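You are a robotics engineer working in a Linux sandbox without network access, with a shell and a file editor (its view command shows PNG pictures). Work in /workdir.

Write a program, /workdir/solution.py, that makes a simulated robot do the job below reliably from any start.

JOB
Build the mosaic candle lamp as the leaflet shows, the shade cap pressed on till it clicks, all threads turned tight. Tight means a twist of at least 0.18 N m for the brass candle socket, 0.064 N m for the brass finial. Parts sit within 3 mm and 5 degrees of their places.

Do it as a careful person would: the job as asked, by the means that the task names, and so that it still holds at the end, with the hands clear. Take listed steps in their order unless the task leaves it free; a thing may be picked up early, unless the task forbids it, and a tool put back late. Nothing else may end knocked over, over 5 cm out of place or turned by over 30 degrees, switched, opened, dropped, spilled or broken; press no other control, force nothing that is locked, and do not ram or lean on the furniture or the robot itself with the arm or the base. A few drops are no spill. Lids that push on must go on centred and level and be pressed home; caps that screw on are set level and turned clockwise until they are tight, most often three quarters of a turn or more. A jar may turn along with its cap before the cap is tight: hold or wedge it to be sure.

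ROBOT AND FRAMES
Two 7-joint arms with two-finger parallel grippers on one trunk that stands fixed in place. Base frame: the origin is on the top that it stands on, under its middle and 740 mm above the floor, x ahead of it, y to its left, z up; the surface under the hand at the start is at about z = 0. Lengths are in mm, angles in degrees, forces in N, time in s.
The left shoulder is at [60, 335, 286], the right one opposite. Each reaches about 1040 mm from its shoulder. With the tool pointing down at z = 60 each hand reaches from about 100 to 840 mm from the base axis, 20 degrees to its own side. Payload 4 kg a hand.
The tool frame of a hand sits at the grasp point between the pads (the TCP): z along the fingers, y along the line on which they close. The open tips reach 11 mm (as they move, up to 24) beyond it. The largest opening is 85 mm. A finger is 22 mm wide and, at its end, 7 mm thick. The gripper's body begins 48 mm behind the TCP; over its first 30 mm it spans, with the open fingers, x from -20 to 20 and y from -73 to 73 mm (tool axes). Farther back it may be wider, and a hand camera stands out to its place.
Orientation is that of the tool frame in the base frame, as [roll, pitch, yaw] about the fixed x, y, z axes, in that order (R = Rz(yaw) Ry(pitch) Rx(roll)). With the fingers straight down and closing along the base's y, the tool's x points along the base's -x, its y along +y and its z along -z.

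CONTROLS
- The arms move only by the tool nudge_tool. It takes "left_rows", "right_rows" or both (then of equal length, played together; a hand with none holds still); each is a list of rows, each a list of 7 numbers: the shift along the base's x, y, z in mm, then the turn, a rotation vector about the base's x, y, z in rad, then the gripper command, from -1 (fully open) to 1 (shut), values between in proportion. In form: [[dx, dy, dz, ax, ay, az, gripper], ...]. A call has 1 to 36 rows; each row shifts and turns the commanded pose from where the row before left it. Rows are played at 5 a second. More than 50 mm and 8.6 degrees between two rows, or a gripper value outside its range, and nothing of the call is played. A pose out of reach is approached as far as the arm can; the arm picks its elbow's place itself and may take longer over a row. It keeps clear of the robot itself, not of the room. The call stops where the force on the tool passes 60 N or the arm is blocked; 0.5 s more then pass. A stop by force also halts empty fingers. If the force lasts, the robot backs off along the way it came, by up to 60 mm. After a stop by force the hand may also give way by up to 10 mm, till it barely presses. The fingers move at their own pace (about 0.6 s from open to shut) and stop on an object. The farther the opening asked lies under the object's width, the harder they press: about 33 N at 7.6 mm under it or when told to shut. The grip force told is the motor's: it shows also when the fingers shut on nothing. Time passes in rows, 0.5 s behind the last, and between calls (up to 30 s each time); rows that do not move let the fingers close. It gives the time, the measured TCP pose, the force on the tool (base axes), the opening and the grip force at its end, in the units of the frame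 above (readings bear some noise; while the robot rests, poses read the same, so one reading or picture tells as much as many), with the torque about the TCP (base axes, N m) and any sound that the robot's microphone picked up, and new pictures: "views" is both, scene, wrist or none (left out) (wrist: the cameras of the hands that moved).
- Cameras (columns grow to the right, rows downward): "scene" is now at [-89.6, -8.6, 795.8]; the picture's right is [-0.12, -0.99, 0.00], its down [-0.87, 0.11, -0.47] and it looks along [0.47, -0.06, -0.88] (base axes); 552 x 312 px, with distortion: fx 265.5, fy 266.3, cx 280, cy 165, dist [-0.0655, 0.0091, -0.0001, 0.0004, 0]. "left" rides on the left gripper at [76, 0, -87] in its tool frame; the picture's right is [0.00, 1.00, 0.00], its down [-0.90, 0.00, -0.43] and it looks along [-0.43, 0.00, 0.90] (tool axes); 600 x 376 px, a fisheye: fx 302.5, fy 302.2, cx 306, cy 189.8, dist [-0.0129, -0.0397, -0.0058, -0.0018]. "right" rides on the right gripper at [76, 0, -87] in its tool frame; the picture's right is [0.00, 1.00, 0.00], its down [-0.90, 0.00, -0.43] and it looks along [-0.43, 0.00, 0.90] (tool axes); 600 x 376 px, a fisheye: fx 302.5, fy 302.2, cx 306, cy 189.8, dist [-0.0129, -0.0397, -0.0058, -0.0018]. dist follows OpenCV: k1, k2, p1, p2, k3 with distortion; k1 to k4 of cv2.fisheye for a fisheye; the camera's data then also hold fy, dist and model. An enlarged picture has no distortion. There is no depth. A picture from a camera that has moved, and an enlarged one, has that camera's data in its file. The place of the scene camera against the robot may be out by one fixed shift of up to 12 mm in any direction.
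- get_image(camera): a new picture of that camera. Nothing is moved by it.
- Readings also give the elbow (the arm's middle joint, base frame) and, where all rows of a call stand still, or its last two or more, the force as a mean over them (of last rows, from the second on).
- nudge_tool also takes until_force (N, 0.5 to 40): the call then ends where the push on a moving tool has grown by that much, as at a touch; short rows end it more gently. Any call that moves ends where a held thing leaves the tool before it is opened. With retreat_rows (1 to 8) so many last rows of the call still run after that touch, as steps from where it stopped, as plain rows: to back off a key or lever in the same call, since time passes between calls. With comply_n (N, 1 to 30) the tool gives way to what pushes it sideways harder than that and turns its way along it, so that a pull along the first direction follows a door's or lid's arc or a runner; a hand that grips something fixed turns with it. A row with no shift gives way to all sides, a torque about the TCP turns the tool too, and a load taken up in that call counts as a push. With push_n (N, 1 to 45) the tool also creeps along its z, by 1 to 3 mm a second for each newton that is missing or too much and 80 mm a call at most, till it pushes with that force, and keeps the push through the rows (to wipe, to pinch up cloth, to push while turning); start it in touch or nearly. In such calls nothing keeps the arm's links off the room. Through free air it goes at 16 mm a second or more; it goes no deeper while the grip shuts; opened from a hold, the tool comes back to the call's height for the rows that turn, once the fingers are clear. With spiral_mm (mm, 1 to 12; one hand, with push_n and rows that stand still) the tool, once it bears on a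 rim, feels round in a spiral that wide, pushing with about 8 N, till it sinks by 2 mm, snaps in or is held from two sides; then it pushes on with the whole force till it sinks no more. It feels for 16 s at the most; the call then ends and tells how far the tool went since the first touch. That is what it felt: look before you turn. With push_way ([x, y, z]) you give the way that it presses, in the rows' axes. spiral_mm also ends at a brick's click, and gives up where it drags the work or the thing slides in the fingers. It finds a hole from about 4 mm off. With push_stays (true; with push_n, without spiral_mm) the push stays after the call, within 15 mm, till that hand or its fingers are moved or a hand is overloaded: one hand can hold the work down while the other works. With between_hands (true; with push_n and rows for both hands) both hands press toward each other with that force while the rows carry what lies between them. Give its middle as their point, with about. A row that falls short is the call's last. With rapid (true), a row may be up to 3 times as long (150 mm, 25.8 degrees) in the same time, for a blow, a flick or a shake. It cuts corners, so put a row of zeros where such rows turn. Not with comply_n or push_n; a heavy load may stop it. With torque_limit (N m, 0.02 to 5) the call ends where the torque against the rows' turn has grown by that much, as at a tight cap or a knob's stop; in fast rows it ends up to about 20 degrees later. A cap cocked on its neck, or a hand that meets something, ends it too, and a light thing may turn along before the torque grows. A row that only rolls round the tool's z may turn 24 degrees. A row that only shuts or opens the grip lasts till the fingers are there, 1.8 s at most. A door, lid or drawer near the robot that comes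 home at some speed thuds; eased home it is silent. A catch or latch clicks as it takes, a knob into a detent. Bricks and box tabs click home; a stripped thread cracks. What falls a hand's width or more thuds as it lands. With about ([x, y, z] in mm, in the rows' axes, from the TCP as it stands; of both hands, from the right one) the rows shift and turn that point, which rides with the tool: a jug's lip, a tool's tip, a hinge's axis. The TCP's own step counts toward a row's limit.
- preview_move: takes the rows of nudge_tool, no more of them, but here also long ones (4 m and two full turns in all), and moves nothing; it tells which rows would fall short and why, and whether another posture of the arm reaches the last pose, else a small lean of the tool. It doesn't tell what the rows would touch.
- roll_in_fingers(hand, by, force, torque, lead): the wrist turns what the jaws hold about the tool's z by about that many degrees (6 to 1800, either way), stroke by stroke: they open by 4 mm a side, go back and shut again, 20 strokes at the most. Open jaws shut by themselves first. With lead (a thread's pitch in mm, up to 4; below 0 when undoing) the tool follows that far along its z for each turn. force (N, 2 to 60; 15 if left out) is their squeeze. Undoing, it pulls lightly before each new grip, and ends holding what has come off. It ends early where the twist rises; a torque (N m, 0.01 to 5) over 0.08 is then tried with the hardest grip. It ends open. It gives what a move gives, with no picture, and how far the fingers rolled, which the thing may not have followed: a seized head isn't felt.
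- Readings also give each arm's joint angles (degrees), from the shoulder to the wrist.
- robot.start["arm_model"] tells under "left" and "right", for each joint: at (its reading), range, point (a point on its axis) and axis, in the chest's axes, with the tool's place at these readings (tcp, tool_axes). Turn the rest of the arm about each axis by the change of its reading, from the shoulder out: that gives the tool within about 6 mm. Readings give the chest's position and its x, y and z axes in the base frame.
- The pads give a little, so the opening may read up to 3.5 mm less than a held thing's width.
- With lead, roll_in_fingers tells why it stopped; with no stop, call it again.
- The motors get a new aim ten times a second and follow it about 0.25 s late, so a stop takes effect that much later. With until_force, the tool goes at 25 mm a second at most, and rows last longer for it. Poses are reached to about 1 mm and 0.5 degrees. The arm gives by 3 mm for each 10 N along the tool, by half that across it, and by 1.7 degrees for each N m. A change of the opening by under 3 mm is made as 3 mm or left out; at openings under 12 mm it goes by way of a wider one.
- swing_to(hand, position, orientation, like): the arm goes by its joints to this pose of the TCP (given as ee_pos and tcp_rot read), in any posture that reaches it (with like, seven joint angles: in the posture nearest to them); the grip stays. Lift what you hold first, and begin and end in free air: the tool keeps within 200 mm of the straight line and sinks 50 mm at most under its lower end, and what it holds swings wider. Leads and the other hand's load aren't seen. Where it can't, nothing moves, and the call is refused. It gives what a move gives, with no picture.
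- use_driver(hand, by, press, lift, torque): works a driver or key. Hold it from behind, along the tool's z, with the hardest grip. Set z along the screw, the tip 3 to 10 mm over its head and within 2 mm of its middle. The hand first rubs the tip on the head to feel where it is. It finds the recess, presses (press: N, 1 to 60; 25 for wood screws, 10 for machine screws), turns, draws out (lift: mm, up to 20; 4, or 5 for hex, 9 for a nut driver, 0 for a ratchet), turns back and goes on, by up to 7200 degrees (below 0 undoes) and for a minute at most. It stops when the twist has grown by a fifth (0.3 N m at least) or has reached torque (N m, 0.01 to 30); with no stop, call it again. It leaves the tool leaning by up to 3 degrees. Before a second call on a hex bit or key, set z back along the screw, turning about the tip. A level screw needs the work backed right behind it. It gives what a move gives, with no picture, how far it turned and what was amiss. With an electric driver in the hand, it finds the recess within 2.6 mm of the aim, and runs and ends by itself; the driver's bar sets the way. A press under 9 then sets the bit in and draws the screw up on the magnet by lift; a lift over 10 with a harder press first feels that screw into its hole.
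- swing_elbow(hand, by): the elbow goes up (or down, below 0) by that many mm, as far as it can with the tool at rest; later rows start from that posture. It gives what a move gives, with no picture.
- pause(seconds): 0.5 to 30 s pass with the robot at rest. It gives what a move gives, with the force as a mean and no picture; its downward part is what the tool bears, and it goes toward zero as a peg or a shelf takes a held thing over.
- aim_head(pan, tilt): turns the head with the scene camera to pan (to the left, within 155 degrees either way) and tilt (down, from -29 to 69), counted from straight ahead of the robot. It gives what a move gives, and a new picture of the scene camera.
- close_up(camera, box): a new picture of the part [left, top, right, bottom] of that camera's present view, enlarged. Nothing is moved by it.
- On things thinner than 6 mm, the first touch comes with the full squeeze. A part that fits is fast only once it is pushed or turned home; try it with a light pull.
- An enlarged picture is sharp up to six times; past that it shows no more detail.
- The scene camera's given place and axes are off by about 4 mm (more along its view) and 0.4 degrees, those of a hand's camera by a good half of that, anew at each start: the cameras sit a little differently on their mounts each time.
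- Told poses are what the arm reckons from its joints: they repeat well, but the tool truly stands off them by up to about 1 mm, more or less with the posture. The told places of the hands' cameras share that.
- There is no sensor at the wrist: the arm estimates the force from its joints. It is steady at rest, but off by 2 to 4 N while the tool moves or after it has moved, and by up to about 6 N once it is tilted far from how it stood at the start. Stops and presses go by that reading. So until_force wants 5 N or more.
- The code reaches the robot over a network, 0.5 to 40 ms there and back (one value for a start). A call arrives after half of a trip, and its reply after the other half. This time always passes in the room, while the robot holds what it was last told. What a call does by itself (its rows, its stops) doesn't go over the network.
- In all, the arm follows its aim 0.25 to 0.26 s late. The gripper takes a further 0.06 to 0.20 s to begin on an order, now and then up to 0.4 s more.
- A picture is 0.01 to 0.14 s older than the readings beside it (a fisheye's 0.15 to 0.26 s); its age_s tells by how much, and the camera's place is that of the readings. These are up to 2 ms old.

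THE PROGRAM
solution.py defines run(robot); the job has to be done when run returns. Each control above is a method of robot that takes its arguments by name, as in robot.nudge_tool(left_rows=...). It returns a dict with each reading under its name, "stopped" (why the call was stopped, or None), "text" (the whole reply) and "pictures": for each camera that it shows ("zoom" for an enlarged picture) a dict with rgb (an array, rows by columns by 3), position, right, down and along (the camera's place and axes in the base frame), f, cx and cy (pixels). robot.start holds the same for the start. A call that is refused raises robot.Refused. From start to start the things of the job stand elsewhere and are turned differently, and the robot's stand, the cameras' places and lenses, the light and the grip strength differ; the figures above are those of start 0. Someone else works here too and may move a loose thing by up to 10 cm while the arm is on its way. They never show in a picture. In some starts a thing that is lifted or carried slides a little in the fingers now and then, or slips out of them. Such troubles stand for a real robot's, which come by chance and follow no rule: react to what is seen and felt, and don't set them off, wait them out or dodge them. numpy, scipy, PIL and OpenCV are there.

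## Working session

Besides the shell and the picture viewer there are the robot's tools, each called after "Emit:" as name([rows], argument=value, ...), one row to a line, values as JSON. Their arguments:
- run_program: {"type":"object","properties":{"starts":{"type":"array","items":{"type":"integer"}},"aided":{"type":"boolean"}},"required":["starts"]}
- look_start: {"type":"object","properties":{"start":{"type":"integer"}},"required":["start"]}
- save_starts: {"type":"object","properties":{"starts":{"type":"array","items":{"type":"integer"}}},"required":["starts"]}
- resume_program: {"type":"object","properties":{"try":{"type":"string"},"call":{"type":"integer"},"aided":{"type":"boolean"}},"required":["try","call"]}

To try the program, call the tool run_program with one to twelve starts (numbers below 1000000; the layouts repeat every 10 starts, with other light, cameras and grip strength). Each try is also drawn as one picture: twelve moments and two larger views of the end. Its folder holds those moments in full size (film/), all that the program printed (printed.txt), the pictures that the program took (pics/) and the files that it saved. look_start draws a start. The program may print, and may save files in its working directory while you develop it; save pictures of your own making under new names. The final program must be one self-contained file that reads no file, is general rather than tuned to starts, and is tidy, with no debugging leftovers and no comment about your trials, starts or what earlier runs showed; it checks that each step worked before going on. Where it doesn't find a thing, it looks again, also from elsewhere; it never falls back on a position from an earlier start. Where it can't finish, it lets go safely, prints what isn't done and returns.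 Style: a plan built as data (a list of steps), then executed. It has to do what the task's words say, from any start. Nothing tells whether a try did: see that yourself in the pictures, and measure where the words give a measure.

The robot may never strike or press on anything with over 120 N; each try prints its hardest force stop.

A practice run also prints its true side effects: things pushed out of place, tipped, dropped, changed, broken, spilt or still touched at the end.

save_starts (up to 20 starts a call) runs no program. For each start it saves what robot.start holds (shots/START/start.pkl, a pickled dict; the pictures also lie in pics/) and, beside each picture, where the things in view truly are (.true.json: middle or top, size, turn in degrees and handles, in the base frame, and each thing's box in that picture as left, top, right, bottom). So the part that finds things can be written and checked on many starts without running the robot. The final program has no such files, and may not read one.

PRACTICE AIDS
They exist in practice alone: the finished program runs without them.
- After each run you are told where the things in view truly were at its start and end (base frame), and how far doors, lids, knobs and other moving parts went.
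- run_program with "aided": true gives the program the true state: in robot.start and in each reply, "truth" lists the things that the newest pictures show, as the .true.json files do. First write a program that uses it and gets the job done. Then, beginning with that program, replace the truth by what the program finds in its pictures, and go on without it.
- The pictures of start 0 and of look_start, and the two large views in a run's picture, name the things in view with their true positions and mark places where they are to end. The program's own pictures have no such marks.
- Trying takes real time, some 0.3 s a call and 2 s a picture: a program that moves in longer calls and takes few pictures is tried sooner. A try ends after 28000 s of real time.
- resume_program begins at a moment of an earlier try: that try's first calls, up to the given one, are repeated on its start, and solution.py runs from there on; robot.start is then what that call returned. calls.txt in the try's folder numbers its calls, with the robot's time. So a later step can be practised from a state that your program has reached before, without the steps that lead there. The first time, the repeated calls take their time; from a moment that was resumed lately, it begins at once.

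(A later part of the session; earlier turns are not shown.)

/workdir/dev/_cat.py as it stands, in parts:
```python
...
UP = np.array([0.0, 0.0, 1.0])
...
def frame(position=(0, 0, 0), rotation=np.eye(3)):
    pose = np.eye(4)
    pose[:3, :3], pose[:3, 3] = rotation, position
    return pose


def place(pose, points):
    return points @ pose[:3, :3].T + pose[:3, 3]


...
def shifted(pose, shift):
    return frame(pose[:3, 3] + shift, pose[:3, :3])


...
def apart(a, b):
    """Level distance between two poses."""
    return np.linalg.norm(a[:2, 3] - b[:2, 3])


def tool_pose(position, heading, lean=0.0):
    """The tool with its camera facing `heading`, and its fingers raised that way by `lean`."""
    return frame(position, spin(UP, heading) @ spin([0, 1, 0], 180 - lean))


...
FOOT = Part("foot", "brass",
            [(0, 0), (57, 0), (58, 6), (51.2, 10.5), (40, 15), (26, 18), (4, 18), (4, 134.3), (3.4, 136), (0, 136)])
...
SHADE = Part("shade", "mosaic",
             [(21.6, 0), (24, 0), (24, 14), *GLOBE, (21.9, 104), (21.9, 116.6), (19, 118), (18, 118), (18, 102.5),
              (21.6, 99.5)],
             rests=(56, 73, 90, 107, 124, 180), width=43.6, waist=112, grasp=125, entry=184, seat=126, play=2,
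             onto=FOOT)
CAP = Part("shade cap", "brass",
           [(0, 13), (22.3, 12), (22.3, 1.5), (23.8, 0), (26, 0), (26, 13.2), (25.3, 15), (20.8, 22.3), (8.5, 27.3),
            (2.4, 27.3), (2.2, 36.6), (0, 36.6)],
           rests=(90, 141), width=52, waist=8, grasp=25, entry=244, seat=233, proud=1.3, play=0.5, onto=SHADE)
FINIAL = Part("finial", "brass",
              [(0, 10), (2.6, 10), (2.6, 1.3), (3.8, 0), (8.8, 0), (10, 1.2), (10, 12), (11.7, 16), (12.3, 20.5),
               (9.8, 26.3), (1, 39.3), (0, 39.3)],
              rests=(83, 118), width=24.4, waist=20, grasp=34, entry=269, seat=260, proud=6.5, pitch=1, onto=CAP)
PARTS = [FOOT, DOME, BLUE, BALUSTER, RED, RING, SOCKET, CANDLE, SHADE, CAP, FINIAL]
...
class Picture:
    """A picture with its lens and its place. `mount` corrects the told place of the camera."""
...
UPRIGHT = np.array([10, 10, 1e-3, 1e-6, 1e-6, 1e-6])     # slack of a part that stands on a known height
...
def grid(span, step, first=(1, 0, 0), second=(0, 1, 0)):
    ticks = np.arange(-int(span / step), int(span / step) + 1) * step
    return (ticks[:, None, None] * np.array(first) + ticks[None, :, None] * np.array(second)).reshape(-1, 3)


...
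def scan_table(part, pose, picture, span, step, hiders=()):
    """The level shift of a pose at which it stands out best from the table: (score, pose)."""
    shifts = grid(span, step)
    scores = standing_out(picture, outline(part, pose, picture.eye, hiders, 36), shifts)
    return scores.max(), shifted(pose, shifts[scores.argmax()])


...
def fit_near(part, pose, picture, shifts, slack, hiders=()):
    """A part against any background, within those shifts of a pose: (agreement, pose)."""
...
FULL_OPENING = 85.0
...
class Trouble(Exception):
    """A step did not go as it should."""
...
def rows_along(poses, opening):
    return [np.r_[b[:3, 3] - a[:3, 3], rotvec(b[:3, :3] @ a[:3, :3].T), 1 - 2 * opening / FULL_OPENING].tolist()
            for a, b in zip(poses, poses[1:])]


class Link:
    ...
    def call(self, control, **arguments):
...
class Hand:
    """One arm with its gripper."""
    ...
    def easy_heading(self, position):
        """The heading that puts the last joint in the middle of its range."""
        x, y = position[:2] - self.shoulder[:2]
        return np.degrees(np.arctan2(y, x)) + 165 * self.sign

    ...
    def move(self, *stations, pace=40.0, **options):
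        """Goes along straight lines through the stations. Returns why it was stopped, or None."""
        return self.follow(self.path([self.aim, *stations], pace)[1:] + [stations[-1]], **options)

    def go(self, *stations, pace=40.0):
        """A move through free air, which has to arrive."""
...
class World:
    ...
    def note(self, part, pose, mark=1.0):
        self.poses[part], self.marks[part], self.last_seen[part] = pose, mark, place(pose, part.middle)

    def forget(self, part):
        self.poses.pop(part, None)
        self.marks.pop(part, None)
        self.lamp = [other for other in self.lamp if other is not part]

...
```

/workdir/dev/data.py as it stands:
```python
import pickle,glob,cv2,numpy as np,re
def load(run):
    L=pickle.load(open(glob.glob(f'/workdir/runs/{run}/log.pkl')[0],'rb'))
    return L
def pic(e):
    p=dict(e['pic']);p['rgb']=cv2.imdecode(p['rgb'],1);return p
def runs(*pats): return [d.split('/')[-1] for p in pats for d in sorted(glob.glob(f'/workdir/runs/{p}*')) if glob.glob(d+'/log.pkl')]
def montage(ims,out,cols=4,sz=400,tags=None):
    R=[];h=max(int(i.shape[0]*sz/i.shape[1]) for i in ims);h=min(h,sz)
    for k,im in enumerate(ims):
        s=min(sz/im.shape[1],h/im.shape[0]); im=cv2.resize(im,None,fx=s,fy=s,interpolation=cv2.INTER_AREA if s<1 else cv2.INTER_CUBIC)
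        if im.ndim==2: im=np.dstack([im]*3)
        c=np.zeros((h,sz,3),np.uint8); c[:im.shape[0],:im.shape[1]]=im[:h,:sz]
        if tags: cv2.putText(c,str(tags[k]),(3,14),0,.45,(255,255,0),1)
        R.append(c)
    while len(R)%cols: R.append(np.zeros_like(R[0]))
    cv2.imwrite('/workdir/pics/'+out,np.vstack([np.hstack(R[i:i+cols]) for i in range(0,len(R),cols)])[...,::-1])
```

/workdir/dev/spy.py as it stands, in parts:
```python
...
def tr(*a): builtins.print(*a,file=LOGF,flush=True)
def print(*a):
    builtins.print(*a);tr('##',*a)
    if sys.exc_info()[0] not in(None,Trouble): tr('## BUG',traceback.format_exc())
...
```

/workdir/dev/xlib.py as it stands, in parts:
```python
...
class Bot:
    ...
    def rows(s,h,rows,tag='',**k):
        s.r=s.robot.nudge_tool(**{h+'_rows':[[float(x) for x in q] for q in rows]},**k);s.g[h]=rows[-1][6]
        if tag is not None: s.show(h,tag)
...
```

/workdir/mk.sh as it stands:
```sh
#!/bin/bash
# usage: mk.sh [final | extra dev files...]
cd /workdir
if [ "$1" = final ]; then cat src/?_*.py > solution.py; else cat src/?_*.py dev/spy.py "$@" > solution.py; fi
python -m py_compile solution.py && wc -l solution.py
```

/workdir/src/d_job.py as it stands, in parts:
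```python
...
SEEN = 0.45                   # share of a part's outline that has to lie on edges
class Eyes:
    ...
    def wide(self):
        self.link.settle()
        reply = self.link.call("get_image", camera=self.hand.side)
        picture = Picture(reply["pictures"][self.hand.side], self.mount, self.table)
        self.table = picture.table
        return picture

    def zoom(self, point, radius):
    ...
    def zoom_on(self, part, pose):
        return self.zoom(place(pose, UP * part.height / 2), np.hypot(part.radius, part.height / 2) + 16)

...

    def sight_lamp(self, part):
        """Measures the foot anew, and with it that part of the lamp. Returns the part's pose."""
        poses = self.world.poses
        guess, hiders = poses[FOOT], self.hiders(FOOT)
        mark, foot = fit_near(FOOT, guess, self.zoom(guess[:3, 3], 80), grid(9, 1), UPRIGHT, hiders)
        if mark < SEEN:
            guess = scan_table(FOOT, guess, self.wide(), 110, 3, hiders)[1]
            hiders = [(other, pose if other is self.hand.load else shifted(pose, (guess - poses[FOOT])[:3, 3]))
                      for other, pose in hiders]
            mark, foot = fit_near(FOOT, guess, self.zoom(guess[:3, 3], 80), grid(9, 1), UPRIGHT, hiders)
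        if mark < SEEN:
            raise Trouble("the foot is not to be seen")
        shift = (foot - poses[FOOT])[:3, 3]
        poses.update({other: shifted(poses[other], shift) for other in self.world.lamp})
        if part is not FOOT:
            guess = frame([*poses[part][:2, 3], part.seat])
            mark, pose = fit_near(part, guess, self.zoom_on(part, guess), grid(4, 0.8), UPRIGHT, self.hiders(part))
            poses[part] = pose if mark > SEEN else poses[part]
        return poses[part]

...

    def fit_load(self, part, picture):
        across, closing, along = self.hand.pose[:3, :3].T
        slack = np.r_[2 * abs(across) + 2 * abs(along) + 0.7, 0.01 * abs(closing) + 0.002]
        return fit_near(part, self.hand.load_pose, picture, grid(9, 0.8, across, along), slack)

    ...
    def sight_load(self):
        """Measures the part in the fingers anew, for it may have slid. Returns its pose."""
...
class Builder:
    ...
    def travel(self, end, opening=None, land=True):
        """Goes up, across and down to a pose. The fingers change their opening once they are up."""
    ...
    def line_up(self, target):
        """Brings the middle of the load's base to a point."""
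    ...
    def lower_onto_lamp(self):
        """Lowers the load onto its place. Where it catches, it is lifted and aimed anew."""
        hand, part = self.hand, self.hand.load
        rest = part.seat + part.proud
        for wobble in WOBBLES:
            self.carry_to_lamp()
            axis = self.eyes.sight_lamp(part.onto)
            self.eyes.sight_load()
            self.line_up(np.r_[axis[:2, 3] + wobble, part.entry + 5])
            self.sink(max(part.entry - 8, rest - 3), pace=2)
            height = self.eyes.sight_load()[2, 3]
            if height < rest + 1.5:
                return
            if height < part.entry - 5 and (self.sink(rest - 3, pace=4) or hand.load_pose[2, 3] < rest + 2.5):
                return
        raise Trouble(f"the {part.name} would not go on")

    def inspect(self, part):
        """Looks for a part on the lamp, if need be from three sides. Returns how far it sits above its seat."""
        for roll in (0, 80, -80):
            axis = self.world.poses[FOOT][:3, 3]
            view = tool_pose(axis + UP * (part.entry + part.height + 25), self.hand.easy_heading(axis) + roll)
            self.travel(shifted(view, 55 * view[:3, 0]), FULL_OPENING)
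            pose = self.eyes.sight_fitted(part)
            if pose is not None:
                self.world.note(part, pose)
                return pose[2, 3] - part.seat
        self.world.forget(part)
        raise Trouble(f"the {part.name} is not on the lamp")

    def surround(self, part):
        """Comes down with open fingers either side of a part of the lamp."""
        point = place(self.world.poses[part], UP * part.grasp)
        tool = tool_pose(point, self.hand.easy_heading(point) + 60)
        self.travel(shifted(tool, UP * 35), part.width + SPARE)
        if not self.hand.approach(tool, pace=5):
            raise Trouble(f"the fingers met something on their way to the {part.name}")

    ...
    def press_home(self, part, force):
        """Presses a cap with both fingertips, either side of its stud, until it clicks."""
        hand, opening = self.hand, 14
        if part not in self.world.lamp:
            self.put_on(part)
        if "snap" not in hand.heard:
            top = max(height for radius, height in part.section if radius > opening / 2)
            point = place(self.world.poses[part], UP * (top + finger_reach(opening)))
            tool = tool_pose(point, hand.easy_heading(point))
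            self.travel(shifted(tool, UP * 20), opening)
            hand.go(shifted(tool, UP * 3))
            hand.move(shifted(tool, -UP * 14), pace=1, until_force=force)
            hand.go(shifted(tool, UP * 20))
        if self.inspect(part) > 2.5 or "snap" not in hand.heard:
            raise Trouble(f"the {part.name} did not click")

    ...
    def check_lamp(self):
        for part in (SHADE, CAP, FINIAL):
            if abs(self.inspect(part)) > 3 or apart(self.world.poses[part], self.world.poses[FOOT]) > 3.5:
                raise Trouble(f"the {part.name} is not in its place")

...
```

```bash
cd /workdir && python - <<'E'
p='src/d_job.py';s=open(p).read()
a=s.index('    def sight_lamp(self');b=s.index('    def fit_load(self')
s=s[:a]+'''    def sight_foot(self):
        """Measures the foot anew, wherever it may have been pushed. Returns whether it was seen."""
        poses = self.world.poses
        guess, hiders = poses[FOOT], self.hiders(FOOT)
        mark, foot = fit_near(FOOT, guess, self.zoom(guess[:3, 3], 80), grid(9, 1), UPRIGHT, hiders)
        if mark < SEEN:
            guess = scan_table(FOOT, guess, self.wide(), 110, 3, hiders)[1]
            hiders = [(other, pose if other is self.hand.load else shifted(pose, (guess - poses[FOOT])[:3, 3]))
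                      for other, pose in hiders]
            mark, foot = fit_near(FOOT, guess, self.zoom(guess[:3, 3], 80), grid(9, 1), UPRIGHT, hiders)
        if mark > SEEN:
            shift = (foot - poses[FOOT])[:3, 3]
            poses.update({other: shifted(poses[other], shift) for other in self.world.lamp})
        return mark > SEEN

    def sight_lamp(self, part):
        """Measures a part of the lamp anew, by way of the foot if need be. Returns whether its place is known."""
        for retry in (False, True) if part is not FOOT else ():
            guess = frame([*self.world.poses[part][:2, 3], part.seat])
            mark, pose = fit_near(part, guess, self.zoom_on(part, guess), grid(4, 0.8), UPRIGHT, self.hiders(part))
            if mark > SEEN:
                self.world.poses[part] = pose
            if mark > SEEN or retry:
                return True
            if not self.sight_foot():
                return False
        return self.sight_foot()

    def sight_fitted(self, part):
        """Seeks a part on its seat, then all along its way there. Returns its pose, or None."""
        guess = frame([*self.world.poses[part.onto][:2, 3], part.seat])
        slack = np.array([part.play, part.play, 5, 0.015, 0.015, 1e-6])
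        for way in (part.proud + 2, part.entry - part.seat):
            half = (part.height + way) / 2
            picture = self.zoom(place(guess, UP * half), half + part.radius + 10)
            shifts = (UP * np.arange(-2, way + 2, 0.8)[:, None, None] + grid(part.play, 1)).reshape(-1, 3)
            mark, pose = fit_near(part, guess, picture, shifts, slack, self.hiders(part))
            if mark > SEEN:
                return pose
        return None

'''+s[b:]
s=s.replace('''            axis = self.eyes.sight_lamp(part.onto)
            self.eyes.sight_load()
            self.line_up(np.r_[axis[:2, 3] + wobble, part.entry + 5])
''','''            if not self.eyes.sight_lamp(part.onto):
                if not any(self.eyes.sight_foot() for _ in self.round_the_lamp(part)):
                    raise Trouble("the lamp is not to be seen")
            axis = self.world.poses[part.onto]
            if apart(axis, hand.load_pose) > 15:
                continue
            self.eyes.sight_load()
            self.line_up(np.r_[axis[:2, 3] + wobble, part.entry + 5])
''')
a=s.index('    def inspect(self');b=s.index('    def surround(self')
s=s[:a]+'''    def round_the_lamp(self, part):
        """Stops on three sides of the lamp in turn, high enough to clear that part."""
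        for roll in (0, 80, -80):
            axis = self.world.poses[FOOT][:3, 3]
            view = tool_pose(axis + UP * (part.entry + part.height + 25), self.hand.easy_heading(axis) + roll)
            self.travel(shifted(view, 55 * view[:3, 0]), None if self.hand.load else FULL_OPENING)
            yield

    def inspect(self, part):
        """Looks for a part on the lamp. Returns how far it sits above its seat."""
        for _ in self.round_the_lamp(part):
            self.eyes.sight_lamp(part.onto)
            pose = self.eyes.sight_fitted(part)
            if pose is not None:
                self.world.note(part, pose)
                return pose[2, 3] - part.seat
        self.world.forget(part)
        raise Trouble(f"the {part.name} is not on the lamp")

'''+s[b:]
s=s.replace('''            hand.go(shifted(tool, UP * 20))
        if self''','''            hand.move(shifted(tool, UP * 20))
        if self''')
s=s.replace('''        for part in (SHADE, CAP, FINIAL):
            if abs(self.inspect(part)) > 3 or apart(self.world.poses[part], self.world.poses[FOOT]) > 3.5:
''','''        if not any(self.eyes.sight_foot() for _ in self.round_the_lamp(FINIAL)):
            raise Trouble("the foot is not to be seen")
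        for part in (CAP, FINIAL):
            if abs(self.inspect(part)) > 3 or apart(self.world.poses[part], self.world.poses[FOOT]) > 3.5:
''')
open(p,'w').write(s)
E
cat > dev/drop.py <<'E'

# deliberate drops, to exercise the recovery
_follow=Hand.follow
DROPS={}
def follow(h,poses,**o):
    if 'rng' not in G:
        G['rng']=np.random.default_rng(int(abs(h.link.readings['right_ee_pos'][0])*10)+int(h.link.robot.start['pictures']['right']['rgb'].sum())%1000)
        for i in G['rng'].choice(np.arange(1,11),NDROPS,replace=False): DROPS[PARTS[i]]=int(G['rng'].integers(2,DROP_SPAN))
        tr('DROPS',{p.name:n for p,n in DROPS.items()})
    if h.load in DROPS and not o:
        n=DROPS[h.load]
        if n>=len(poses)-2: DROPS[h.load]=max(n-len(poses),0)
        else:
            del DROPS[h.load];poses=poses[:36];rows=rows_along([h.aim,*poses],0)
            for r in rows[n:n+4]: r[6]=1-2*min(h.load.width+14,85)/85
            builtins.print('drop',h.load.name,'row',n,'from',poses[min(n+1,len(poses)-1)][:3,3]);tr('## DROP',h.load.name,poses[min(n+1,len(poses)-1)][:3,3])
            h.link.call('nudge_tool',right_rows=rows);h.aim=h.pose
            return _follow(h,[h.aim])
    return _follow(h,poses,**o)
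Hand.follow=follow
NDROPS,DROP_SPAN=3,26
E
./mk.sh dev/drop.py; rm -rf runs/*/pics
```

```text
1604 solution.py
```

Emit:
run_program(starts=[1020,1021,1022,1023,1024,1025,1026,1027], aided=true)

```text
start 1020: the program ran to its end; ended at 450 s after 283 calls; force stops 0; side effects: none; picture: runs/025_start1020/film.png
truly, at the start (base frame, mm): brass lamp foot middle [443.0, -140.0, 68.0], turned 146.0 degrees; brass dome middle [670.0, -230.0, 12.0], turned 109.0 degrees; blue bead middle [315.0, 72.0, 9.0], turned 103.0 degrees; brass baluster middle [544.0, -317.0, 22.0], turned 120.0 degrees; red bead middle [591.0, -65.0, 9.0], turned 107.0 degrees; brass shade ring middle [252.0, -23.0, 8.0], turned 169.0 degrees; short lamp candle middle [480.0, -271.0, 19.0], turned 161.0 degrees; mosaic lamp shade middle [136.0, 51.0, 59.0], turned 145.0 degrees; brass candle socket middle [235.0, 103.0, 15.0], turned -77.0 degrees; brass shade cap middle [612.0, -389.0, 18.0], turned -74.0 degrees; brass finial middle [338.0, -93.0, 20.0], turned -16.0 degrees; leaflet middle [368.0, -370.0, 133.0], turned 132.0 degrees
truly, at the end (base frame, mm): brass lamp foot middle [506.0, -158.0, 68.0], turned 150.0 degrees; brass dome middle [575.0, -193.0, 17.0], turned 104.0 degrees; blue bead middle [315.0, 72.0, 9.0], turned 103.0 degrees; brass baluster middle [544.0, -317.0, 22.0], turned 120.0 degrees; red bead middle [591.0, -65.0, 9.0], turned 107.0 degrees; brass shade ring middle [252.0, -23.0, 8.0], turned 169.0 degrees; short lamp candle middle [480.0, -271.0, 19.0], turned 161.0 degrees; mosaic lamp shade middle [136.0, 51.0, 59.0], turned 145.0 degrees; brass candle socket middle [235.0, 103.0, 15.0], turned -77.0 degrees;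 brass shade cap middle [612.0, -389.0, 18.0], turned -74.0 degrees; brass finial middle [338.0, -93.0, 20.0], turned -16.0 degrees; leaflet middle [368.0, -370.0, 133.0], turned 132.0 degrees
While trying to measure the foot: the pictures of the foot do not agree.
drop dome row 10 from [ 540.2 -171.9  198.9]
While trying to slide the dome onto the rod: the dome slipped out of the fingers.
While trying to slide the dome onto the rod: the dome is not on the lamp.
While trying to slide the dome onto the rod: the dome is nowhere to be seen.
While trying to slide the dome onto the rod: the dome is nowhere to be seen.
While trying to slide the dome onto the rod: the dome is nowhere to be seen.
While trying to slide the dome onto the rod: the right hand did not arrive: it fell short.
Not done: slide the dome onto the rod; slide the blue bead onto the rod; slide the baluster onto the rod; slide the red bead onto the rod; slide the shade ring onto the rod; start the candle socket on the rod; turn the candle socket tight; stand the candle in its socket; set the shade in its ring; set the cap on the shade; press the cap until it clicks; start the finial on the cap; turn the finial tight; check the lamp; take the hands clear

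start 1021: the program ran to its end; ended at 942 s after 435 calls; force stops 0; side effects: none; picture: runs/025_start1021/film.png
truly, at the start (base frame, mm): brass lamp foot middle [477.0, -158.0, 68.0], turned 119.0 degrees; brass dome middle [703.0, -190.0, 12.0], turned 125.0 degrees; blue bead middle [358.0, -13.0, 9.0], turned 99.0 degrees; brass baluster middle [689.0, -307.0, 22.0], turned 164.0 degrees; red bead middle [617.0, -142.0, 9.0], turned 116.0 degrees; brass shade ring middle [296.0, 48.0, 8.0], turned 128.0 degrees; short lamp candle middle [589.0, -222.0, 19.0], turned 121.0 degrees; mosaic lamp shade middle [145.0, -62.0, 59.0], turned 165.0 degrees; brass candle socket middle [343.0, 202.0, 15.0], turned -21.0 degrees; brass shade cap middle [647.0, -387.0, 18.0], turned -43.0 degrees; brass finial middle [336.0, -166.0, 20.0], turned -6.0 degrees; leaflet middle [421.0, -459.0, 133.0], turned 130.0 degrees
truly, at the end (base frame, mm): brass lamp foot middle [478.0, -158.0, 68.0], turned 119.0 degrees; brass dome middle [478.0, -158.0, 30.0], turned -159.0 degrees; blue bead middle [478.0, -158.0, 51.0], turned 71.0 degrees; brass baluster middle [478.0, -158.0, 82.0], turned -138.0 degrees; red bead middle [478.0, -158.0, 113.0], turned 110.0 degrees; brass shade ring middle [478.0, -157.0, 129.0], turned 92.0 degrees; short lamp candle middle [477.0, -158.0, 160.0], turned 139.0 degrees; mosaic lamp shade middle [479.0, -158.0, 185.0], turned 112.0 degrees; brass candle socket middle [478.0, -158.0, 140.0], turned -76.0 degrees; brass shade cap middle [479.0, -158.0, 251.0], turned -16.0 degrees; brass finial middle [479.0, -158.0, 280.0], turned -35.0 degrees; leaflet middle [421.0, -459.0, 133.0], turned 130.0 degrees
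drop dome row 4 from [ 666.4 -185.9  161. ]
While trying to slide the dome onto the rod: the dome slipped out of the fingers.
While trying to slide the dome onto the rod: the dome is not on the lamp.
drop baluster row 0 from [ 633.8 -268.7   95.7]
While trying to slide the baluster onto the rod: the baluster slipped out of the fingers.
While trying to slide the baluster onto the rod: the baluster is not on the lamp.
The lamp is built.

start 1022: the program ran to its end; ended at 993 s after 464 calls; force stops 0; side effects: none; picture: runs/025_start1022/film.png
truly, at the start (base frame, mm): brass lamp foot middle [338.0, -59.0, 68.0], turned 137.0 degrees; brass dome middle [480.0, -74.0, 12.0], turned 127.0 degrees; blue bead middle [223.0, 106.0, 9.0], turned 112.0 degrees; brass baluster middle [626.0, -266.0, 22.0], turned 137.0 degrees; red bead middle [561.0, -1.0, 9.0], turned 113.0 degrees; brass shade ring middle [404.0, 54.0, 8.0], turned 123.0 degrees; short lamp candle middle [393.0, -153.0, 19.0], turned 169.0 degrees; mosaic lamp shade middle [116.0, 151.0, 59.0], turned 166.0 degrees; brass candle socket middle [326.0, 237.0, 15.0], turned -76.0 degrees; brass shade cap middle [532.0, -280.0, 18.0], turned -6.0 degrees; brass finial middle [281.0, 53.0, 20.0], turned -44.0 degrees; leaflet middle [244.0, -235.0, 133.0], turned 130.0 degrees
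truly, at the end (base frame, mm): brass lamp foot middle [338.0, -59.0, 68.0], turned 137.0 degrees; brass dome middle [339.0, -59.0, 30.0], turned 133.0 degrees; blue bead middle [338.0, -59.0, 51.0], turned 168.0 degrees; brass baluster middle [338.0, -59.0, 82.0], turned 174.0 degrees; red bead middle [338.0, -59.0, 113.0], turned 125.0 degrees; brass shade ring middle [339.0, -59.0, 129.0], turned 117.0 degrees; short lamp candle middle [339.0, -59.0, 160.0], turned 156.0 degrees; mosaic lamp shade middle [339.0, -59.0, 185.0], turned 87.0 degrees; brass candle socket middle [338.0, -59.0, 140.0], turned 149.0 degrees; brass shade cap middle [339.0, -59.0, 251.0], turned 15.0 degrees; brass finial middle [339.0, -59.0, 280.0], turned -103.0 degrees
truly, parts that move: pide box lid flap turns from 90 (shut) to 0 (open) degrees: 0 at the start, 0 to 0 on the way, 0 at the end
drop candle socket row 0 from [333.8  48.4 100.6]
While trying to start the candle socket on the rod: the candle socket slipped out of the fingers.
While trying to start the candle socket on the rod: the candle socket is not on the lamp.
drop shade row 6 from [201.4  70.5 310.5]
While trying to set the shade in its ring: the shade slipped out of the fingers.
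While trying to set the shade in its ring: the shade is not on the lamp.
drop finial row 11 from [282.   51.2 294. ]
While trying to start the finial on the cap: the finial slipped out of the fingers.
While trying to start the finial on the cap: the finial is not on the lamp.
The lamp is built.

start 1023: the program ran to its end; ended at 979 s after 477 calls; force stops 0; side effects: none; picture: runs/025_start1023/film.png
truly, at the start (base frame, mm): brass lamp foot middle [443.0, -73.0, 68.0], turned 159.0 degrees; brass dome middle [675.0, -255.0, 12.0], turned 110.0 degrees; blue bead middle [424.0, 134.0, 9.0], turned 138.0 degrees; brass baluster middle [752.0, -234.0, 22.0], turned 119.0 degrees; red bead middle [606.0, -171.0, 9.0], turned 124.0 degrees; brass shade ring middle [311.0, 5.0, 8.0], turned 111.0 degrees; short lamp candle middle [443.0, -273.0, 19.0], turned 112.0 degrees; mosaic lamp shade middle [165.0, -98.0, 59.0], turned 112.0 degrees; brass candle socket middle [270.0, 102.0, 15.0], turned -51.0 degrees; brass shade cap middle [639.0, -329.0, 18.0], turned -51.0 degrees; brass finial middle [352.0, -176.0, 20.0], turned -26.0 degrees; leaflet middle [395.0, -476.0, 133.0], turned 145.0 degrees
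truly, at the end (base frame, mm): brass lamp foot middle [443.0, -73.0, 68.0], turned 157.0 degrees; brass dome middle [443.0, -72.0, 30.0], turned 135.0 degrees; blue bead middle [444.0, -73.0, 51.0], turned 120.0 degrees; brass baluster middle [443.0, -73.0, 82.0], turned 143.0 degrees; red bead middle [444.0, -72.0, 113.0], turned 140.0 degrees; brass shade ring middle [444.0, -72.0, 129.0], turned 90.0 degrees; short lamp candle middle [444.0, -73.0, 160.0], turned 148.0 degrees; mosaic lamp shade middle [444.0, -72.0, 185.0], turned 72.0 degrees; brass candle socket middle [443.0, -73.0, 140.0], turned -99.0 degrees; brass shade cap middle [444.0, -72.0, 251.0], turned -174.0 degrees; brass finial middle [444.0, -72.0, 280.0], turned 39.0 degrees
drop candle row 0 from [ 442.4 -186.2  109.5]
While trying to stand the candle in its socket: the candle slipped out of the fingers.
While trying to stand the candle in its socket: the candle is not on the lamp.
drop shade row 3 from [333.4 -87.2 250.2]
While trying to set the shade in its ring: the shade slipped out of the fingers.
While trying to set the shade in its ring: the shade is not on the lamp.
drop shade cap row 5 from [ 534.7 -196.4  184.9]
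While trying to set the cap on the shade: the shade cap slipped out of the fingers.
While trying to set the cap on the shade: the shade cap is not on the lamp.
While trying to set the cap on the shade: the right hand did not arrive: stopped in row 22 (right hand): the arm was blocked (upper arm on something outside); the commanded pose is now the measured one.
The lamp is built.

start 1024: the program ran to its end; ended at 891 s after 464 calls; force stops 0; side effects: none; picture: runs/025_start1024/film.png
truly, at the start (base frame, mm): brass lamp foot middle [478.0, -119.0, 68.0], turned 144.0 degrees; brass dome middle [606.0, -202.0, 12.0], turned 133.0 degrees; blue bead middle [433.0, 8.0, 9.0], turned 99.0 degrees; brass baluster middle [707.0, -281.0, 22.0], turned 128.0 degrees; red bead middle [668.0, -143.0, 9.0], turned 166.0 degrees; brass shade ring middle [364.0, -34.0, 8.0], turned 161.0 degrees; short lamp candle middle [542.0, -330.0, 19.0], turned 145.0 degrees; mosaic lamp shade middle [203.0, 109.0, 59.0], turned 128.0 degrees; brass candle socket middle [367.0, 168.0, 15.0], turned -63.0 degrees; brass shade cap middle [660.0, -323.0, 18.0], turned -41.0 degrees; brass finial middle [327.0, -137.0, 20.0], turned -48.0 degrees; leaflet middle [409.0, -423.0, 133.0], turned 132.0 degrees
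truly, at the end (base frame, mm): brass lamp foot middle [477.0, -119.0, 68.0], turned 142.0 degrees; brass dome middle [477.0, -120.0, 30.0], turned 144.0 degrees; blue bead middle [477.0, -119.0, 51.0], turned 70.0 degrees; brass baluster middle [477.0, -120.0, 82.0], turned 142.0 degrees; red bead middle [477.0, -119.0, 113.0], turned 175.0 degrees; brass shade ring middle [478.0, -120.0, 129.0], turned 57.0 degrees; short lamp candle middle [478.0, -119.0, 160.0], turned 171.0 degrees; mosaic lamp shade middle [164.0, 251.0, 50.0], turned -85.0 degrees; brass candle socket middle [477.0, -119.0, 140.0], turned -114.0 degrees; brass shade cap middle [660.0, -323.0, 18.0], turned -41.0 degrees; brass finial middle [327.0, -137.0, 20.0], turned -48.0 degrees; leaflet middle [409.0, -423.0, 133.0], turned 132.0 degrees
truly, parts that move: pide box lid flap turns from 90 (shut) to 0 (open) degrees: 0 at the start, 0 to 0 on the way, 0 at the end
drop shade ring row 9 from [432.8 -85.3 197.2]
While trying to slide the shade ring onto the rod: the shade ring slipped out of the fingers.
While trying to slide the shade ring onto the rod: the shade ring is not on the lamp.
drop shade row 4 from [261.2  61.  150. ]
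While trying to set the shade in its ring: the shade slipped out of the fingers.
While trying to set the shade in its ring: the right hand shut to 0 mm, not on the shade.
While trying to set the shade in its ring: the shade is nowhere to be seen.
While trying to set the shade in its ring: the shade is nowhere to be seen.
While trying to set the shade in its ring: the shade is nowhere to be seen.
While trying to set the shade in its ring: the shade is nowhere to be seen.
Not done: set the shade in its ring; set the cap on the shade; press the cap until it clicks; start the finial on the cap; turn the finial tight; check the lamp; take the hands clear

start 1025: the program ran to its end; ended at 234 s after 145 calls; force stops 0; side effects: none; picture: runs/025_start1025/film.png
truly, at the start (base frame, mm): brass lamp foot middle [389.0, -84.0, 68.0], turned 165.0 degrees; brass dome middle [580.0, -160.0, 12.0], turned 161.0 degrees; blue bead middle [272.0, 152.0, 9.0], turned 116.0 degrees; brass baluster middle [599.0, -237.0, 22.0], turned 128.0 degrees; red bead middle [566.0, -52.0, 9.0], turned 132.0 degrees; brass shade ring middle [305.0, 28.0, 8.0], turned 157.0 degrees; short lamp candle middle [456.0, -175.0, 19.0], turned 140.0 degrees; mosaic lamp shade middle [103.0, 178.0, 59.0], turned 107.0 degrees; brass candle socket middle [360.0, 216.0, 15.0], turned -32.0 degrees; brass shade cap middle [545.0, -285.0, 18.0], turned -67.0 degrees; brass finial middle [196.0, -45.0, 20.0], turned -75.0 degrees; leaflet middle [381.0, -406.0, 133.0], turned 124.0 degrees
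truly, at the end (base frame, mm): brass lamp foot middle [389.0, -84.0, 68.0], turned 165.0 degrees; brass dome middle [389.0, -84.0, 30.0], turned 180.0 degrees; blue bead middle [256.0, 88.0, 13.0], turned -110.0 degrees; brass baluster middle [599.0, -237.0, 22.0], turned 128.0 degrees; red bead middle [566.0, -52.0, 9.0], turned 132.0 degrees; brass shade ring middle [305.0, 24.0, 8.0], turned 155.0 degrees; short lamp candle middle [456.0, -175.0, 19.0], turned 140.0 degrees; mosaic lamp shade middle [103.0, 178.0, 59.0], turned 107.0 degrees; brass candle socket middle [360.0, 216.0, 15.0], turned -32.0 degrees; brass shade cap middle [545.0, -285.0, 18.0], turned -67.0 degrees; brass finial middle [196.0, -45.0, 20.0], turned -75.0 degrees; leaflet middle [378.0, -397.0, 133.0], turned 123.0 degrees
drop dome row 13 from [388.1 -85.7 184.5]
While trying to slide the dome onto the rod: the dome slipped out of the fingers.
While trying to slide the dome onto the rod: the dome is not on the lamp.
drop blue bead row 13 from [321.5  49.2 201. ]
While trying to slide the blue bead onto the rod: the blue bead slipped out of the fingers.
While trying to slide the blue bead onto the rod: the blue bead is not on the lamp.
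While trying to slide the blue bead onto the rod: the right hand did not arrive: stopped in row 23 (right hand): the arm was blocked (upper arm on something outside); the commanded pose is now the measured one.
While trying to slide the blue bead onto the rod: there is no free way for the hand.
While trying to slide the blue bead onto the rod: there is no free way for the hand.
While trying to slide the blue bead onto the rod: there is no free way for the hand.
While trying to let go: there is no free way for the hand.
While trying to let go: there is no free way for the hand.
While trying to let go: there is no free way for the hand.
While trying to let go: there is no free way for the hand.
While trying to let go: there is no free way for the hand.
While trying to let go: there is no free way for the hand.
Not done: slide the blue bead onto the rod; slide the baluster onto the rod; slide the red bead onto the rod; slide the shade ring onto the rod; start the candle socket on the rod; turn the candle socket tight; stand the candle in its socket; set the shade in its ring; set the cap on the shade; press the cap until it clicks; start the finial on the cap; turn the finial tight; check the lamp; take the hands clear

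start 1026: the program ran to its end; ended at 487 s after 320 calls; force stops 0; side effects: none; picture: runs/025_start1026/film.png
truly, at the start (base frame, mm): brass lamp foot middle [435.0, -113.0, 68.0], turned 122.0 degrees; brass dome middle [577.0, -165.0, 12.0], turned 131.0 degrees; blue bead middle [485.0, 11.0, 9.0], turned 157.0 degrees; brass baluster middle [710.0, -290.0, 22.0], turned 109.0 degrees; red bead middle [638.0, -238.0, 9.0], turned 158.0 degrees; brass shade ring middle [366.0, 39.0, 8.0], turned 131.0 degrees; short lamp candle middle [495.0, -213.0, 19.0], turned 162.0 degrees; mosaic lamp shade middle [197.0, 91.0, 59.0], turned 128.0 degrees; brass candle socket middle [298.0, 142.0, 15.0], turned -57.0 degrees; brass shade cap middle [514.0, -312.0, 18.0], turned -64.0 degrees; brass finial middle [289.0, -75.0, 20.0], turned -57.0 degrees; leaflet middle [375.0, -425.0, 133.0], turned 127.0 degrees
truly, at the end (base frame, mm): brass lamp foot middle [435.0, -113.0, 68.0], turned 122.0 degrees; brass dome middle [435.0, -113.0, 30.0], turned 149.0 degrees; blue bead middle [435.0, -114.0, 51.0], turned 155.0 degrees; brass baluster middle [435.0, -113.0, 82.0], turned 135.0 degrees; red bead middle [435.0, -113.0, 113.0], turned -169.0 degrees; brass shade ring middle [435.0, -113.0, 130.0], turned 68.0 degrees; short lamp candle middle [495.0, -213.0, 19.0], turned 162.0 degrees; mosaic lamp shade middle [197.0, 91.0, 59.0], turned 128.0 degrees; brass candle socket middle [311.0, -53.0, 16.0], turned 67.0 degrees; brass shade cap middle [514.0, -312.0, 18.0], turned -64.0 degrees; brass finial middle [289.0, -75.0, 20.0], turned -55.0 degrees; leaflet middle [375.0, -425.0, 133.0], turned 127.0 degrees
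drop red bead row 6 from [ 543.7 -181.2   51. ]
While trying to slide the red bead onto the rod: the red bead slipped out of the fingers.
drop shade ring row 5 from [389.5 -13.5 178.9]
While trying to slide the shade ring onto the rod: the shade ring slipped out of the fingers.
While trying to slide the shade ring onto the rod: the shade ring is not on the lamp.
drop candle socket row 13 from [425.4 -97.9 213.6]
While trying to start the candle socket on the rod: the candle socket slipped out of the fingers.
While trying to start the candle socket on the rod: the candle socket is not on the lamp.
While trying to start the candle socket on the rod: the hand can't get at the candle socket.
While trying to start the candle socket on the rod: the hand can't get at the candle socket.
While trying to start the candle socket on the rod: the hand can't get at the candle socket.
While trying to start the candle socket on the rod: the hand can't get at the candle socket.
Not done: start the candle socket on the rod; turn the candle socket tight; stand the candle in its socket; set the shade in its ring; set the cap on the shade; press the cap until it clicks; start the finial on the cap; turn the finial tight; check the lamp; take the hands clear

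start 1027: the program ran to its end; ended at 376 s after 297 calls; force stops 0; side effects: mosaic red on the floor; picture: runs/025_start1027/film.png
truly, at the start (base frame, mm): brass lamp foot middle [433.0, -154.0, 68.0], turned 163.0 degrees; brass dome middle [684.0, -155.0, 12.0], turned 159.0 degrees; blue bead middle [355.0, -26.0, 9.0], turned 123.0 degrees; brass baluster middle [686.0, -263.0, 22.0], turned 162.0 degrees; red bead middle [584.0, -90.0, 9.0], turned 111.0 degrees; brass shade ring middle [311.0, 22.0, 8.0], turned 137.0 degrees; short lamp candle middle [572.0, -265.0, 19.0], turned 124.0 degrees; mosaic lamp shade middle [196.0, -50.0, 59.0], turned 104.0 degrees; brass candle socket middle [385.0, 193.0, 15.0], turned -42.0 degrees; brass shade cap middle [726.0, -330.0, 18.0], turned -79.0 degrees; brass finial middle [301.0, -246.0, 20.0], turned -57.0 degrees; leaflet middle [422.0, -479.0, 133.0], turned 130.0 degrees
truly, at the end (base frame, mm): brass lamp foot middle [433.0, -154.0, 68.0], turned 163.0 degrees; brass dome middle [433.0, -154.0, 30.0], turned 171.0 degrees; blue bead middle [433.0, -154.0, 51.0], turned 41.0 degrees; brass baluster middle [434.0, -154.0, 82.0], turned -103.0 degrees; red bead middle [1271.0, 117.0, -731.0], turned 151.0 degrees; brass shade ring middle [311.0, 22.0, 8.0], turned 137.0 degrees; short lamp candle middle [572.0, -265.0, 19.0], turned 124.0 degrees; mosaic lamp shade middle [196.0, -50.0, 59.0], turned 104.0 degrees; brass candle socket middle [385.0, 193.0, 15.0], turned -42.0 degrees; brass shade cap middle [726.0, -330.0, 18.0], turned -79.0 degrees; brass finial middle [301.0, -246.0, 20.0], turned -57.0 degrees
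drop baluster row 0 from [ 533.9 -199.4  118.3]
While trying to slide the baluster onto the rod: the baluster slipped out of the fingers.
While trying to slide the baluster onto the rod: the baluster is not on the lamp.
drop red bead row 11 from [ 449.5 -149.1  201.6]
While trying to slide the red bead onto the rod: the red bead slipped out of the fingers.
While trying to slide the red bead onto the rod: the red bead is not on the lamp.
While trying to slide the red bead onto the rod: the red bead is nowhere to be seen.
While trying to slide the red bead onto the rod: the red bead is nowhere to be seen.
While trying to slide the red bead onto the rod: the red bead is nowhere to be seen.
While trying to slide the red bead onto the rod: the red bead is nowhere to be seen.
Not done: slide the red bead onto the rod; slide the shade ring onto the rod; start the candle socket on the rod; turn the candle socket tight; stand the candle in its socket; set the shade in its ring; set the cap on the shade; press the cap until it clicks; start the finial on the cap; turn the finial tight; check the lamp; take the hands clear
```

```bash
cd /workdir; for s in 1023 1025; do echo == $s; grep -B7 -A2 "arm was blocked" runs/025_start$s/trace.txt | grep -v " pic" | cut -c1-230 | head -12; done; grep -h fit_leaflet runs/025*/trace.txt | grep -v nudge
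```

```text
== 1023
   > recognise upright of 2 at [ 531.4 -208.2]: shade cap 0.15 [ 525.9 -203.3    0. ] err [-7.1  0.7  2.8] tilt 0.0/142
   > recognise fallen of 1 at [ 531.4 -208.2]: shade cap 0.77 [ 522.6 -210.8   30.6] err [ 0.4 -4.   0.6] tilt 142.4/142
  #375 preview every row is in reach
  #376 666.2 r 12 [532.3, -208.7, 70.6] [-180, 40, 14] F [0.6, -0.1, 1.0] Tz -0.13 w 72.0 0 q [18, 70, 11, 43, -8, 108, 5] travel<take<rearrange   
  #377 668.6 r 9 [533.3, -208.2, 30.9] [180, 40, 14] F [1.0, -0.4, 0.7] Tz -0.09 w 72.0 0 q [18, 74, 10, 42, -8, 105, 4] approach<take<rearrange<fetch   
  #378 670.0 r 1 [533.4, -208.2, 31.2] [-180, 40, 14] F [0.9, -0.2, 0.8] Tz -0.04 w 51.5 20 q [18, 74, 10, 42, -8, 105, 4] grip<close_on<take<rearrange<fetch   
  #379 675.0 r 22 [578.3, -254.6, 64.4] [177, -67, 116] F [3.3, 0.7, -3.1] Tz 0.21 w 51.5 21 q [-33, 86, -51, 51, -4, 91, 121] travel<set_down<rearrange row 22 : the arm was blocked (upper arm on something outsid  
## While trying to set the cap on the shade: the right hand did not arrive: stopped in row 22 (right hand): the arm was blocked (upper arm on something outside); the commanded pose is now the measured one.
  #380 676.2 r 3 [547.0, -253.0, 58.7] [179, -70, 117] F [3.3, -0.5, -0.5] Tz 0.21 w 51.5 20 q [-34, 87, -50, 54, -4, 92, 122] travel<set_down<empty_hands   
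  #381 678.5 r 12 [552.1, -258.4, 46.2] [177, -69, 118] F [2.2, -0.9, 0.3] Tz 0.04 w 51.5 20 q [-34, 88, -50, 53, -3, 92, 124] approach<set_down<empty_hands row 9 : the arm was blocked (upper arm on something outside  
  #382 680.1 r 6 [555.3, -263.1, 50.5] [178, -69, 118] F [3.7, -0.9, -0.5] Tz 0.17 w 51.5 20 q [-34, 88, -50, 52, -3, 93, 123] approach<set_down<empty_hands row 6 : the arm was blocked (upper arm on something outside  
  #383 681.2 r 1 [556.1, -262.9, 50.8] [178, -69, 118] F [3.3, -0.8, 0.3] Tz 0.19 w 68.4 0 q [-34, 88, -50, 51, -3, 93, 123] grip<let_go<set_down<empty_hands   
== 1025
   > recognise upright of 1 at [328.   63.5]: blue bead 0.67 [328.   63.7   0. ] err [-1.  -1.3  0. ] tilt 0.0/180
   > recognise fallen of 1 at [328.   63.5]: blue bead 0.85 [328.   63.7  18.1] err [-1.  -1.3  0.1] tilt 179.8/180
  #140 preview every row is in reach
  #141 213.2 r 12 [332.9, 70.5, 67.4] [-180, 30, 58] F [-0.2, 0.8, 0.1] Tz 0.14 w 46.5 0 q [50, 62, -16, 59, 12, 90, -6] travel<take<rearrange   
  #142 215.8 r 10 [333.0, 71.3, 27.1] [180, 30, 58] F [0.4, 0.6, 0.6] Tz 0.0 w 46.5 0 q [50, 65, -15, 59, 13, 87, -6] approach<take<rearrange<fetch   
  #143 217.4 r 1 [332.7, 71.4, 27.0] [-180, 30, 59] F [0.2, 0.2, -0.3] Tz -0.17 w 26.0 21 q [50, 66, -15, 59, 13, 88, -6] grip<close_on<take<rearrange<fetch   
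  #144 223.3 r 25 [272.7, 142.3, 85.1] [178, -53, 168] F [-1.4, -0.2, -1.1] Tz -0.39 w 26.0 21 q [18, 80, -66, 67, 16, 77, 104] travel<set_down<rearrange row 23 : the arm was blocked (upper arm on something outsid  
## While trying to slide the blue bead onto the rod: the right hand did not arrive: stopped in row 23 (right hand): the arm was blocked (upper arm on something outside); the commanded pose is now the measured one.
## While trying to slide the blue bead onto the rod: there is no free way for the hand.
## While trying to slide the blue bead onto the rod: there is no free way for the hand.
   > fit_leaflet [ 323.3 -324.6    0. ] [368.0, -370.0, 133.0]
   > fit_leaflet [447.  329.4   0. ] [421.0, -459.0, 133.0]
   > fit_leaflet [ 236.1 -237.     0. ] [244.0, -235.0, 133.0]
   > fit_leaflet [-29.6 348.3   0. ] [395.0, -476.0, 133.0]
   > fit_leaflet [-26.7 355.4   0. ] [409.0, -423.0, 133.0]
   > fit_leaflet [-38.9 353.    0. ] [381.0, -406.0, 133.0]
   > fit_leaflet [432.  339.4   0. ] [375.0, -425.0, 133.0]
   > fit_leaflet [-36.7 355.4   0. ] [422.0, -479.0, 133.0]
```

```bash
cd /workdir && grep -il "slip\|LOST" runs/01[89]*/printed.txt runs/020*/printed.txt runs/0{18,19,20}*/trace.txt 2>/dev/null; for f in $(grep -il "slip\|LOST" runs/01[89]*/*.txt runs/020*/*.txt); do echo $f; grep -i -B3 -A1 "slip\|LOST" $f | cut -c1-200 | head -6; done 2>/dev/null | head -60
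```

```text
runs/020_start211/trace.txt
runs/020_start3/trace.txt
runs/020_start514/trace.txt
runs/020_start615/trace.txt
runs/020_start9/trace.txt
runs/020_start211/trace.txt
   36.0 nudge r [703.3, -189.8, 25.2] [-179.8, 0.3, 27.9] F [1.3, 0.7, 3.5] Tz 0.11 w 51.4 38.2 q [9, 64, -9, 52, 9, 65, 11] el 468  
travel clear 43 z 204 204
   37.5 nudge r [703.5, -190.0, 149.8] [-179.9, 0.1, 27.9] F [0.6, -0.4, 1.2] Tz 0.11 w 0.0 27.9 q [9, 57, -9, 44, 8, 80, 12] el 517 stopped in row 4 (right hand): the held thing left the tool; the co
LOST dome the right hand did not arrive: stopped in row 4 (right hand): the held thing left the tool; the commanded pose is now the measured one
CHANGE brass dome [703.0, -189.0, 12.0] -> [709.0, -191.0, 12.0] tilt 0
runs/020_start3/trace.txt
   222.1 nudge r [638.9, -328.7, 24.7] [179.9, -0.1, 15.5] F [0.2, -0.5, 1.6] Tz 0.11 w 52.0 38.5 q [-1, 54, -2, 77, 3, 50, 14] el 537  
travel clear 36 z 305 305
   225.6 nudge r [509.7, -167.1, 305.0] [179.7, -0.1, 37.2] F [-1.2, -2.1, -0.1] Tz 0.21 w 0.0 22.5 q [13, 24, -10, 77, 5, 80, 14] el 670 stopped in row 14 (right hand): the held thing left the tool; 
LOST shade cap the right hand did not arrive: stopped in row 14 (right hand): the held thing left the tool; the commanded pose is now the measured one
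CHANGE brass shade cap [639.0, -329.0, 18.0] -> [266.0, -75.0, 34.0] tilt 66
runs/020_start514/trace.txt
   74.8 nudge r [706.6, -280.0, 33.4] [180.0, -0.2, 30.2] F [-0.9, -0.3, 1.6] Tz 0.05 w 32.5 28.7 q [0, 62, -10, 56, 10, 63, 20] el 484  
travel clear 44 z 213 213
   76.1 nudge r [705.9, -280.5, 158.9] [180.0, -0.3, 30.2] F [0.4, 0.0, -0.2] Tz 0.04 w 0.0 23.9 q [0, 54, -11, 48, 9, 78, 22] el 532 stopped in row 4 (right hand): the held thing left the tool; the c
LOST baluster the right hand did not arrive: stopped in row 4 (right hand): the held thing left the tool; the commanded pose is now the measured one
CHANGE brass baluster [706.0, -281.0, 22.0] -> [752.0, -273.0, 15.0] tilt 99
runs/020_start615/trace.txt
   37.7 nudge r [579.4, -159.3, 24.4] [-179.8, 0.3, 53.6] F [1.3, 0.5, -3.2] Tz -0.02 w 49.7 26.8 q [9, 52, -16, 84, 17, 47, 22] el 547  
travel clear 44 z 204 204
   40.8 nudge r [388.7, -83.0, 170.4] [-179.8, 0.2, 52.4] F [-1.0, 0.8, -0.5] Tz 0.01 w 17.5 2.6 q [21, 25, -22, 104, 11, 53, 5] el 667 stopped in row 13 (right hand): the held thing left the tool; th
LOST dome the right hand did not arrive: stopped in row 13 (right hand): the held thing left the tool; the commanded pose is now the measured one
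CHANGE brass dome [579.0, -160.0, 12.0] -> [369.0, -67.0, 54.0] tilt 98
runs/020_start9/trace.txt
   131.1 nudge r [272.7, 166.1, 38.7] [180.0, 0.0, 82.1] F [0.7, 0.3, 2.2] Tz 0.14 w 32.5 26.5 q [53, 51, -24, 85, 25, 49, -4] el 552  
travel clear 42 z 218 218
   132.5 nudge r [272.9, 165.6, 181.7] [180.0, 0.0, 82.1] F [0.5, -1.7, -0.6] Tz 0.13 w 0.0 20.9 q [51, 40, -28, 77, 19, 68, 1] el 609 stopped in row 5 (right hand): the held thing left the tool; the 
LOST candle socket the right hand did not arrive: stopped in row 5 (right hand): the held thing left the tool; the commanded pose is now the measured one
CHANGE brass candle socket [273.0, 166.0, 15.0] -> [215.0, 169.0, 16.0] tilt 87
```

```bash
cd /workdir/dev && cat > leaf3.py <<'E'
from lib import *
ims=[];tags=[]
for r in ['025_start1020','025_start1021','025_start1023']:
    L=load(r);E=[e for e in L if e['tag'].startswith('wide')][:2]
    for e in E:
        P=Picture(pic(e),table=e['table']);ims+=[np.uint8(P.rgb),np.uint8(P.paper*255)];tags+=[r,'']
montage(ims,'leaf3.png',4,400,tags)
E
python leaf3.py; grep -h fit_leaflet ../runs/02[34]*/trace.txt | grep -v nudge
```

```text
   > fit_leaflet [ 318.3 -319.6    0. ] [368.0, -370.0, 133.0]
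   > fit_leaflet [-37.  360.6   0. ] [421.0, -459.0, 133.0]
   > fit_leaflet [ 241.1 -237.     0. ] [244.0, -235.0, 133.0]
   > fit_leaflet [-41.7 360.4   0. ] [395.0, -476.0, 133.0]
   > fit_leaflet [-36.7 360.4   0. ] [409.0, -423.0, 133.0]
   > fit_leaflet [ 60.1 399.4   0. ] [381.0, -406.0, 133.0]
   > fit_leaflet [-34.6 363.3   0. ] [375.0, -425.0, 133.0]
   > fit_leaflet [-41.7 365.4   0. ] [422.0, -479.0, 133.0]
   > fit_leaflet [444.6 266.7   0. ] [359.0, -492.0, 133.0]
   > fit_leaflet [-26.7 350.4   0. ] [419.0, -483.0, 133.0]
   > fit_leaflet [ 313.3 -319.6    0. ] [368.0, -370.0, 133.0]
   > fit_leaflet [427.  344.4   0. ] [421.0, -459.0, 133.0]
   > fit_leaflet [ 241.1 -242.     0. ] [244.0, -235.0, 133.0]
   > fit_leaflet [-37.  360.6   0. ] [395.0, -476.0, 133.0]
   > fit_leaflet [ 403.3 -419.6    0. ] [409.0, -423.0, 133.0]
   > fit_leaflet [ 70.1 394.4   0. ] [381.0, -406.0, 133.0]
   > fit_leaflet [447.  324.4   0. ] [375.0, -425.0, 133.0]
   > fit_leaflet [-39.4 368.    0. ] [422.0, -479.0, 133.0]
   > fit_leaflet [392.  314.4   0. ] [358.0, -492.0, 133.0]
   > fit_leaflet [-39.4 363.    0. ] [419.0, -483.0, 133.0]
```

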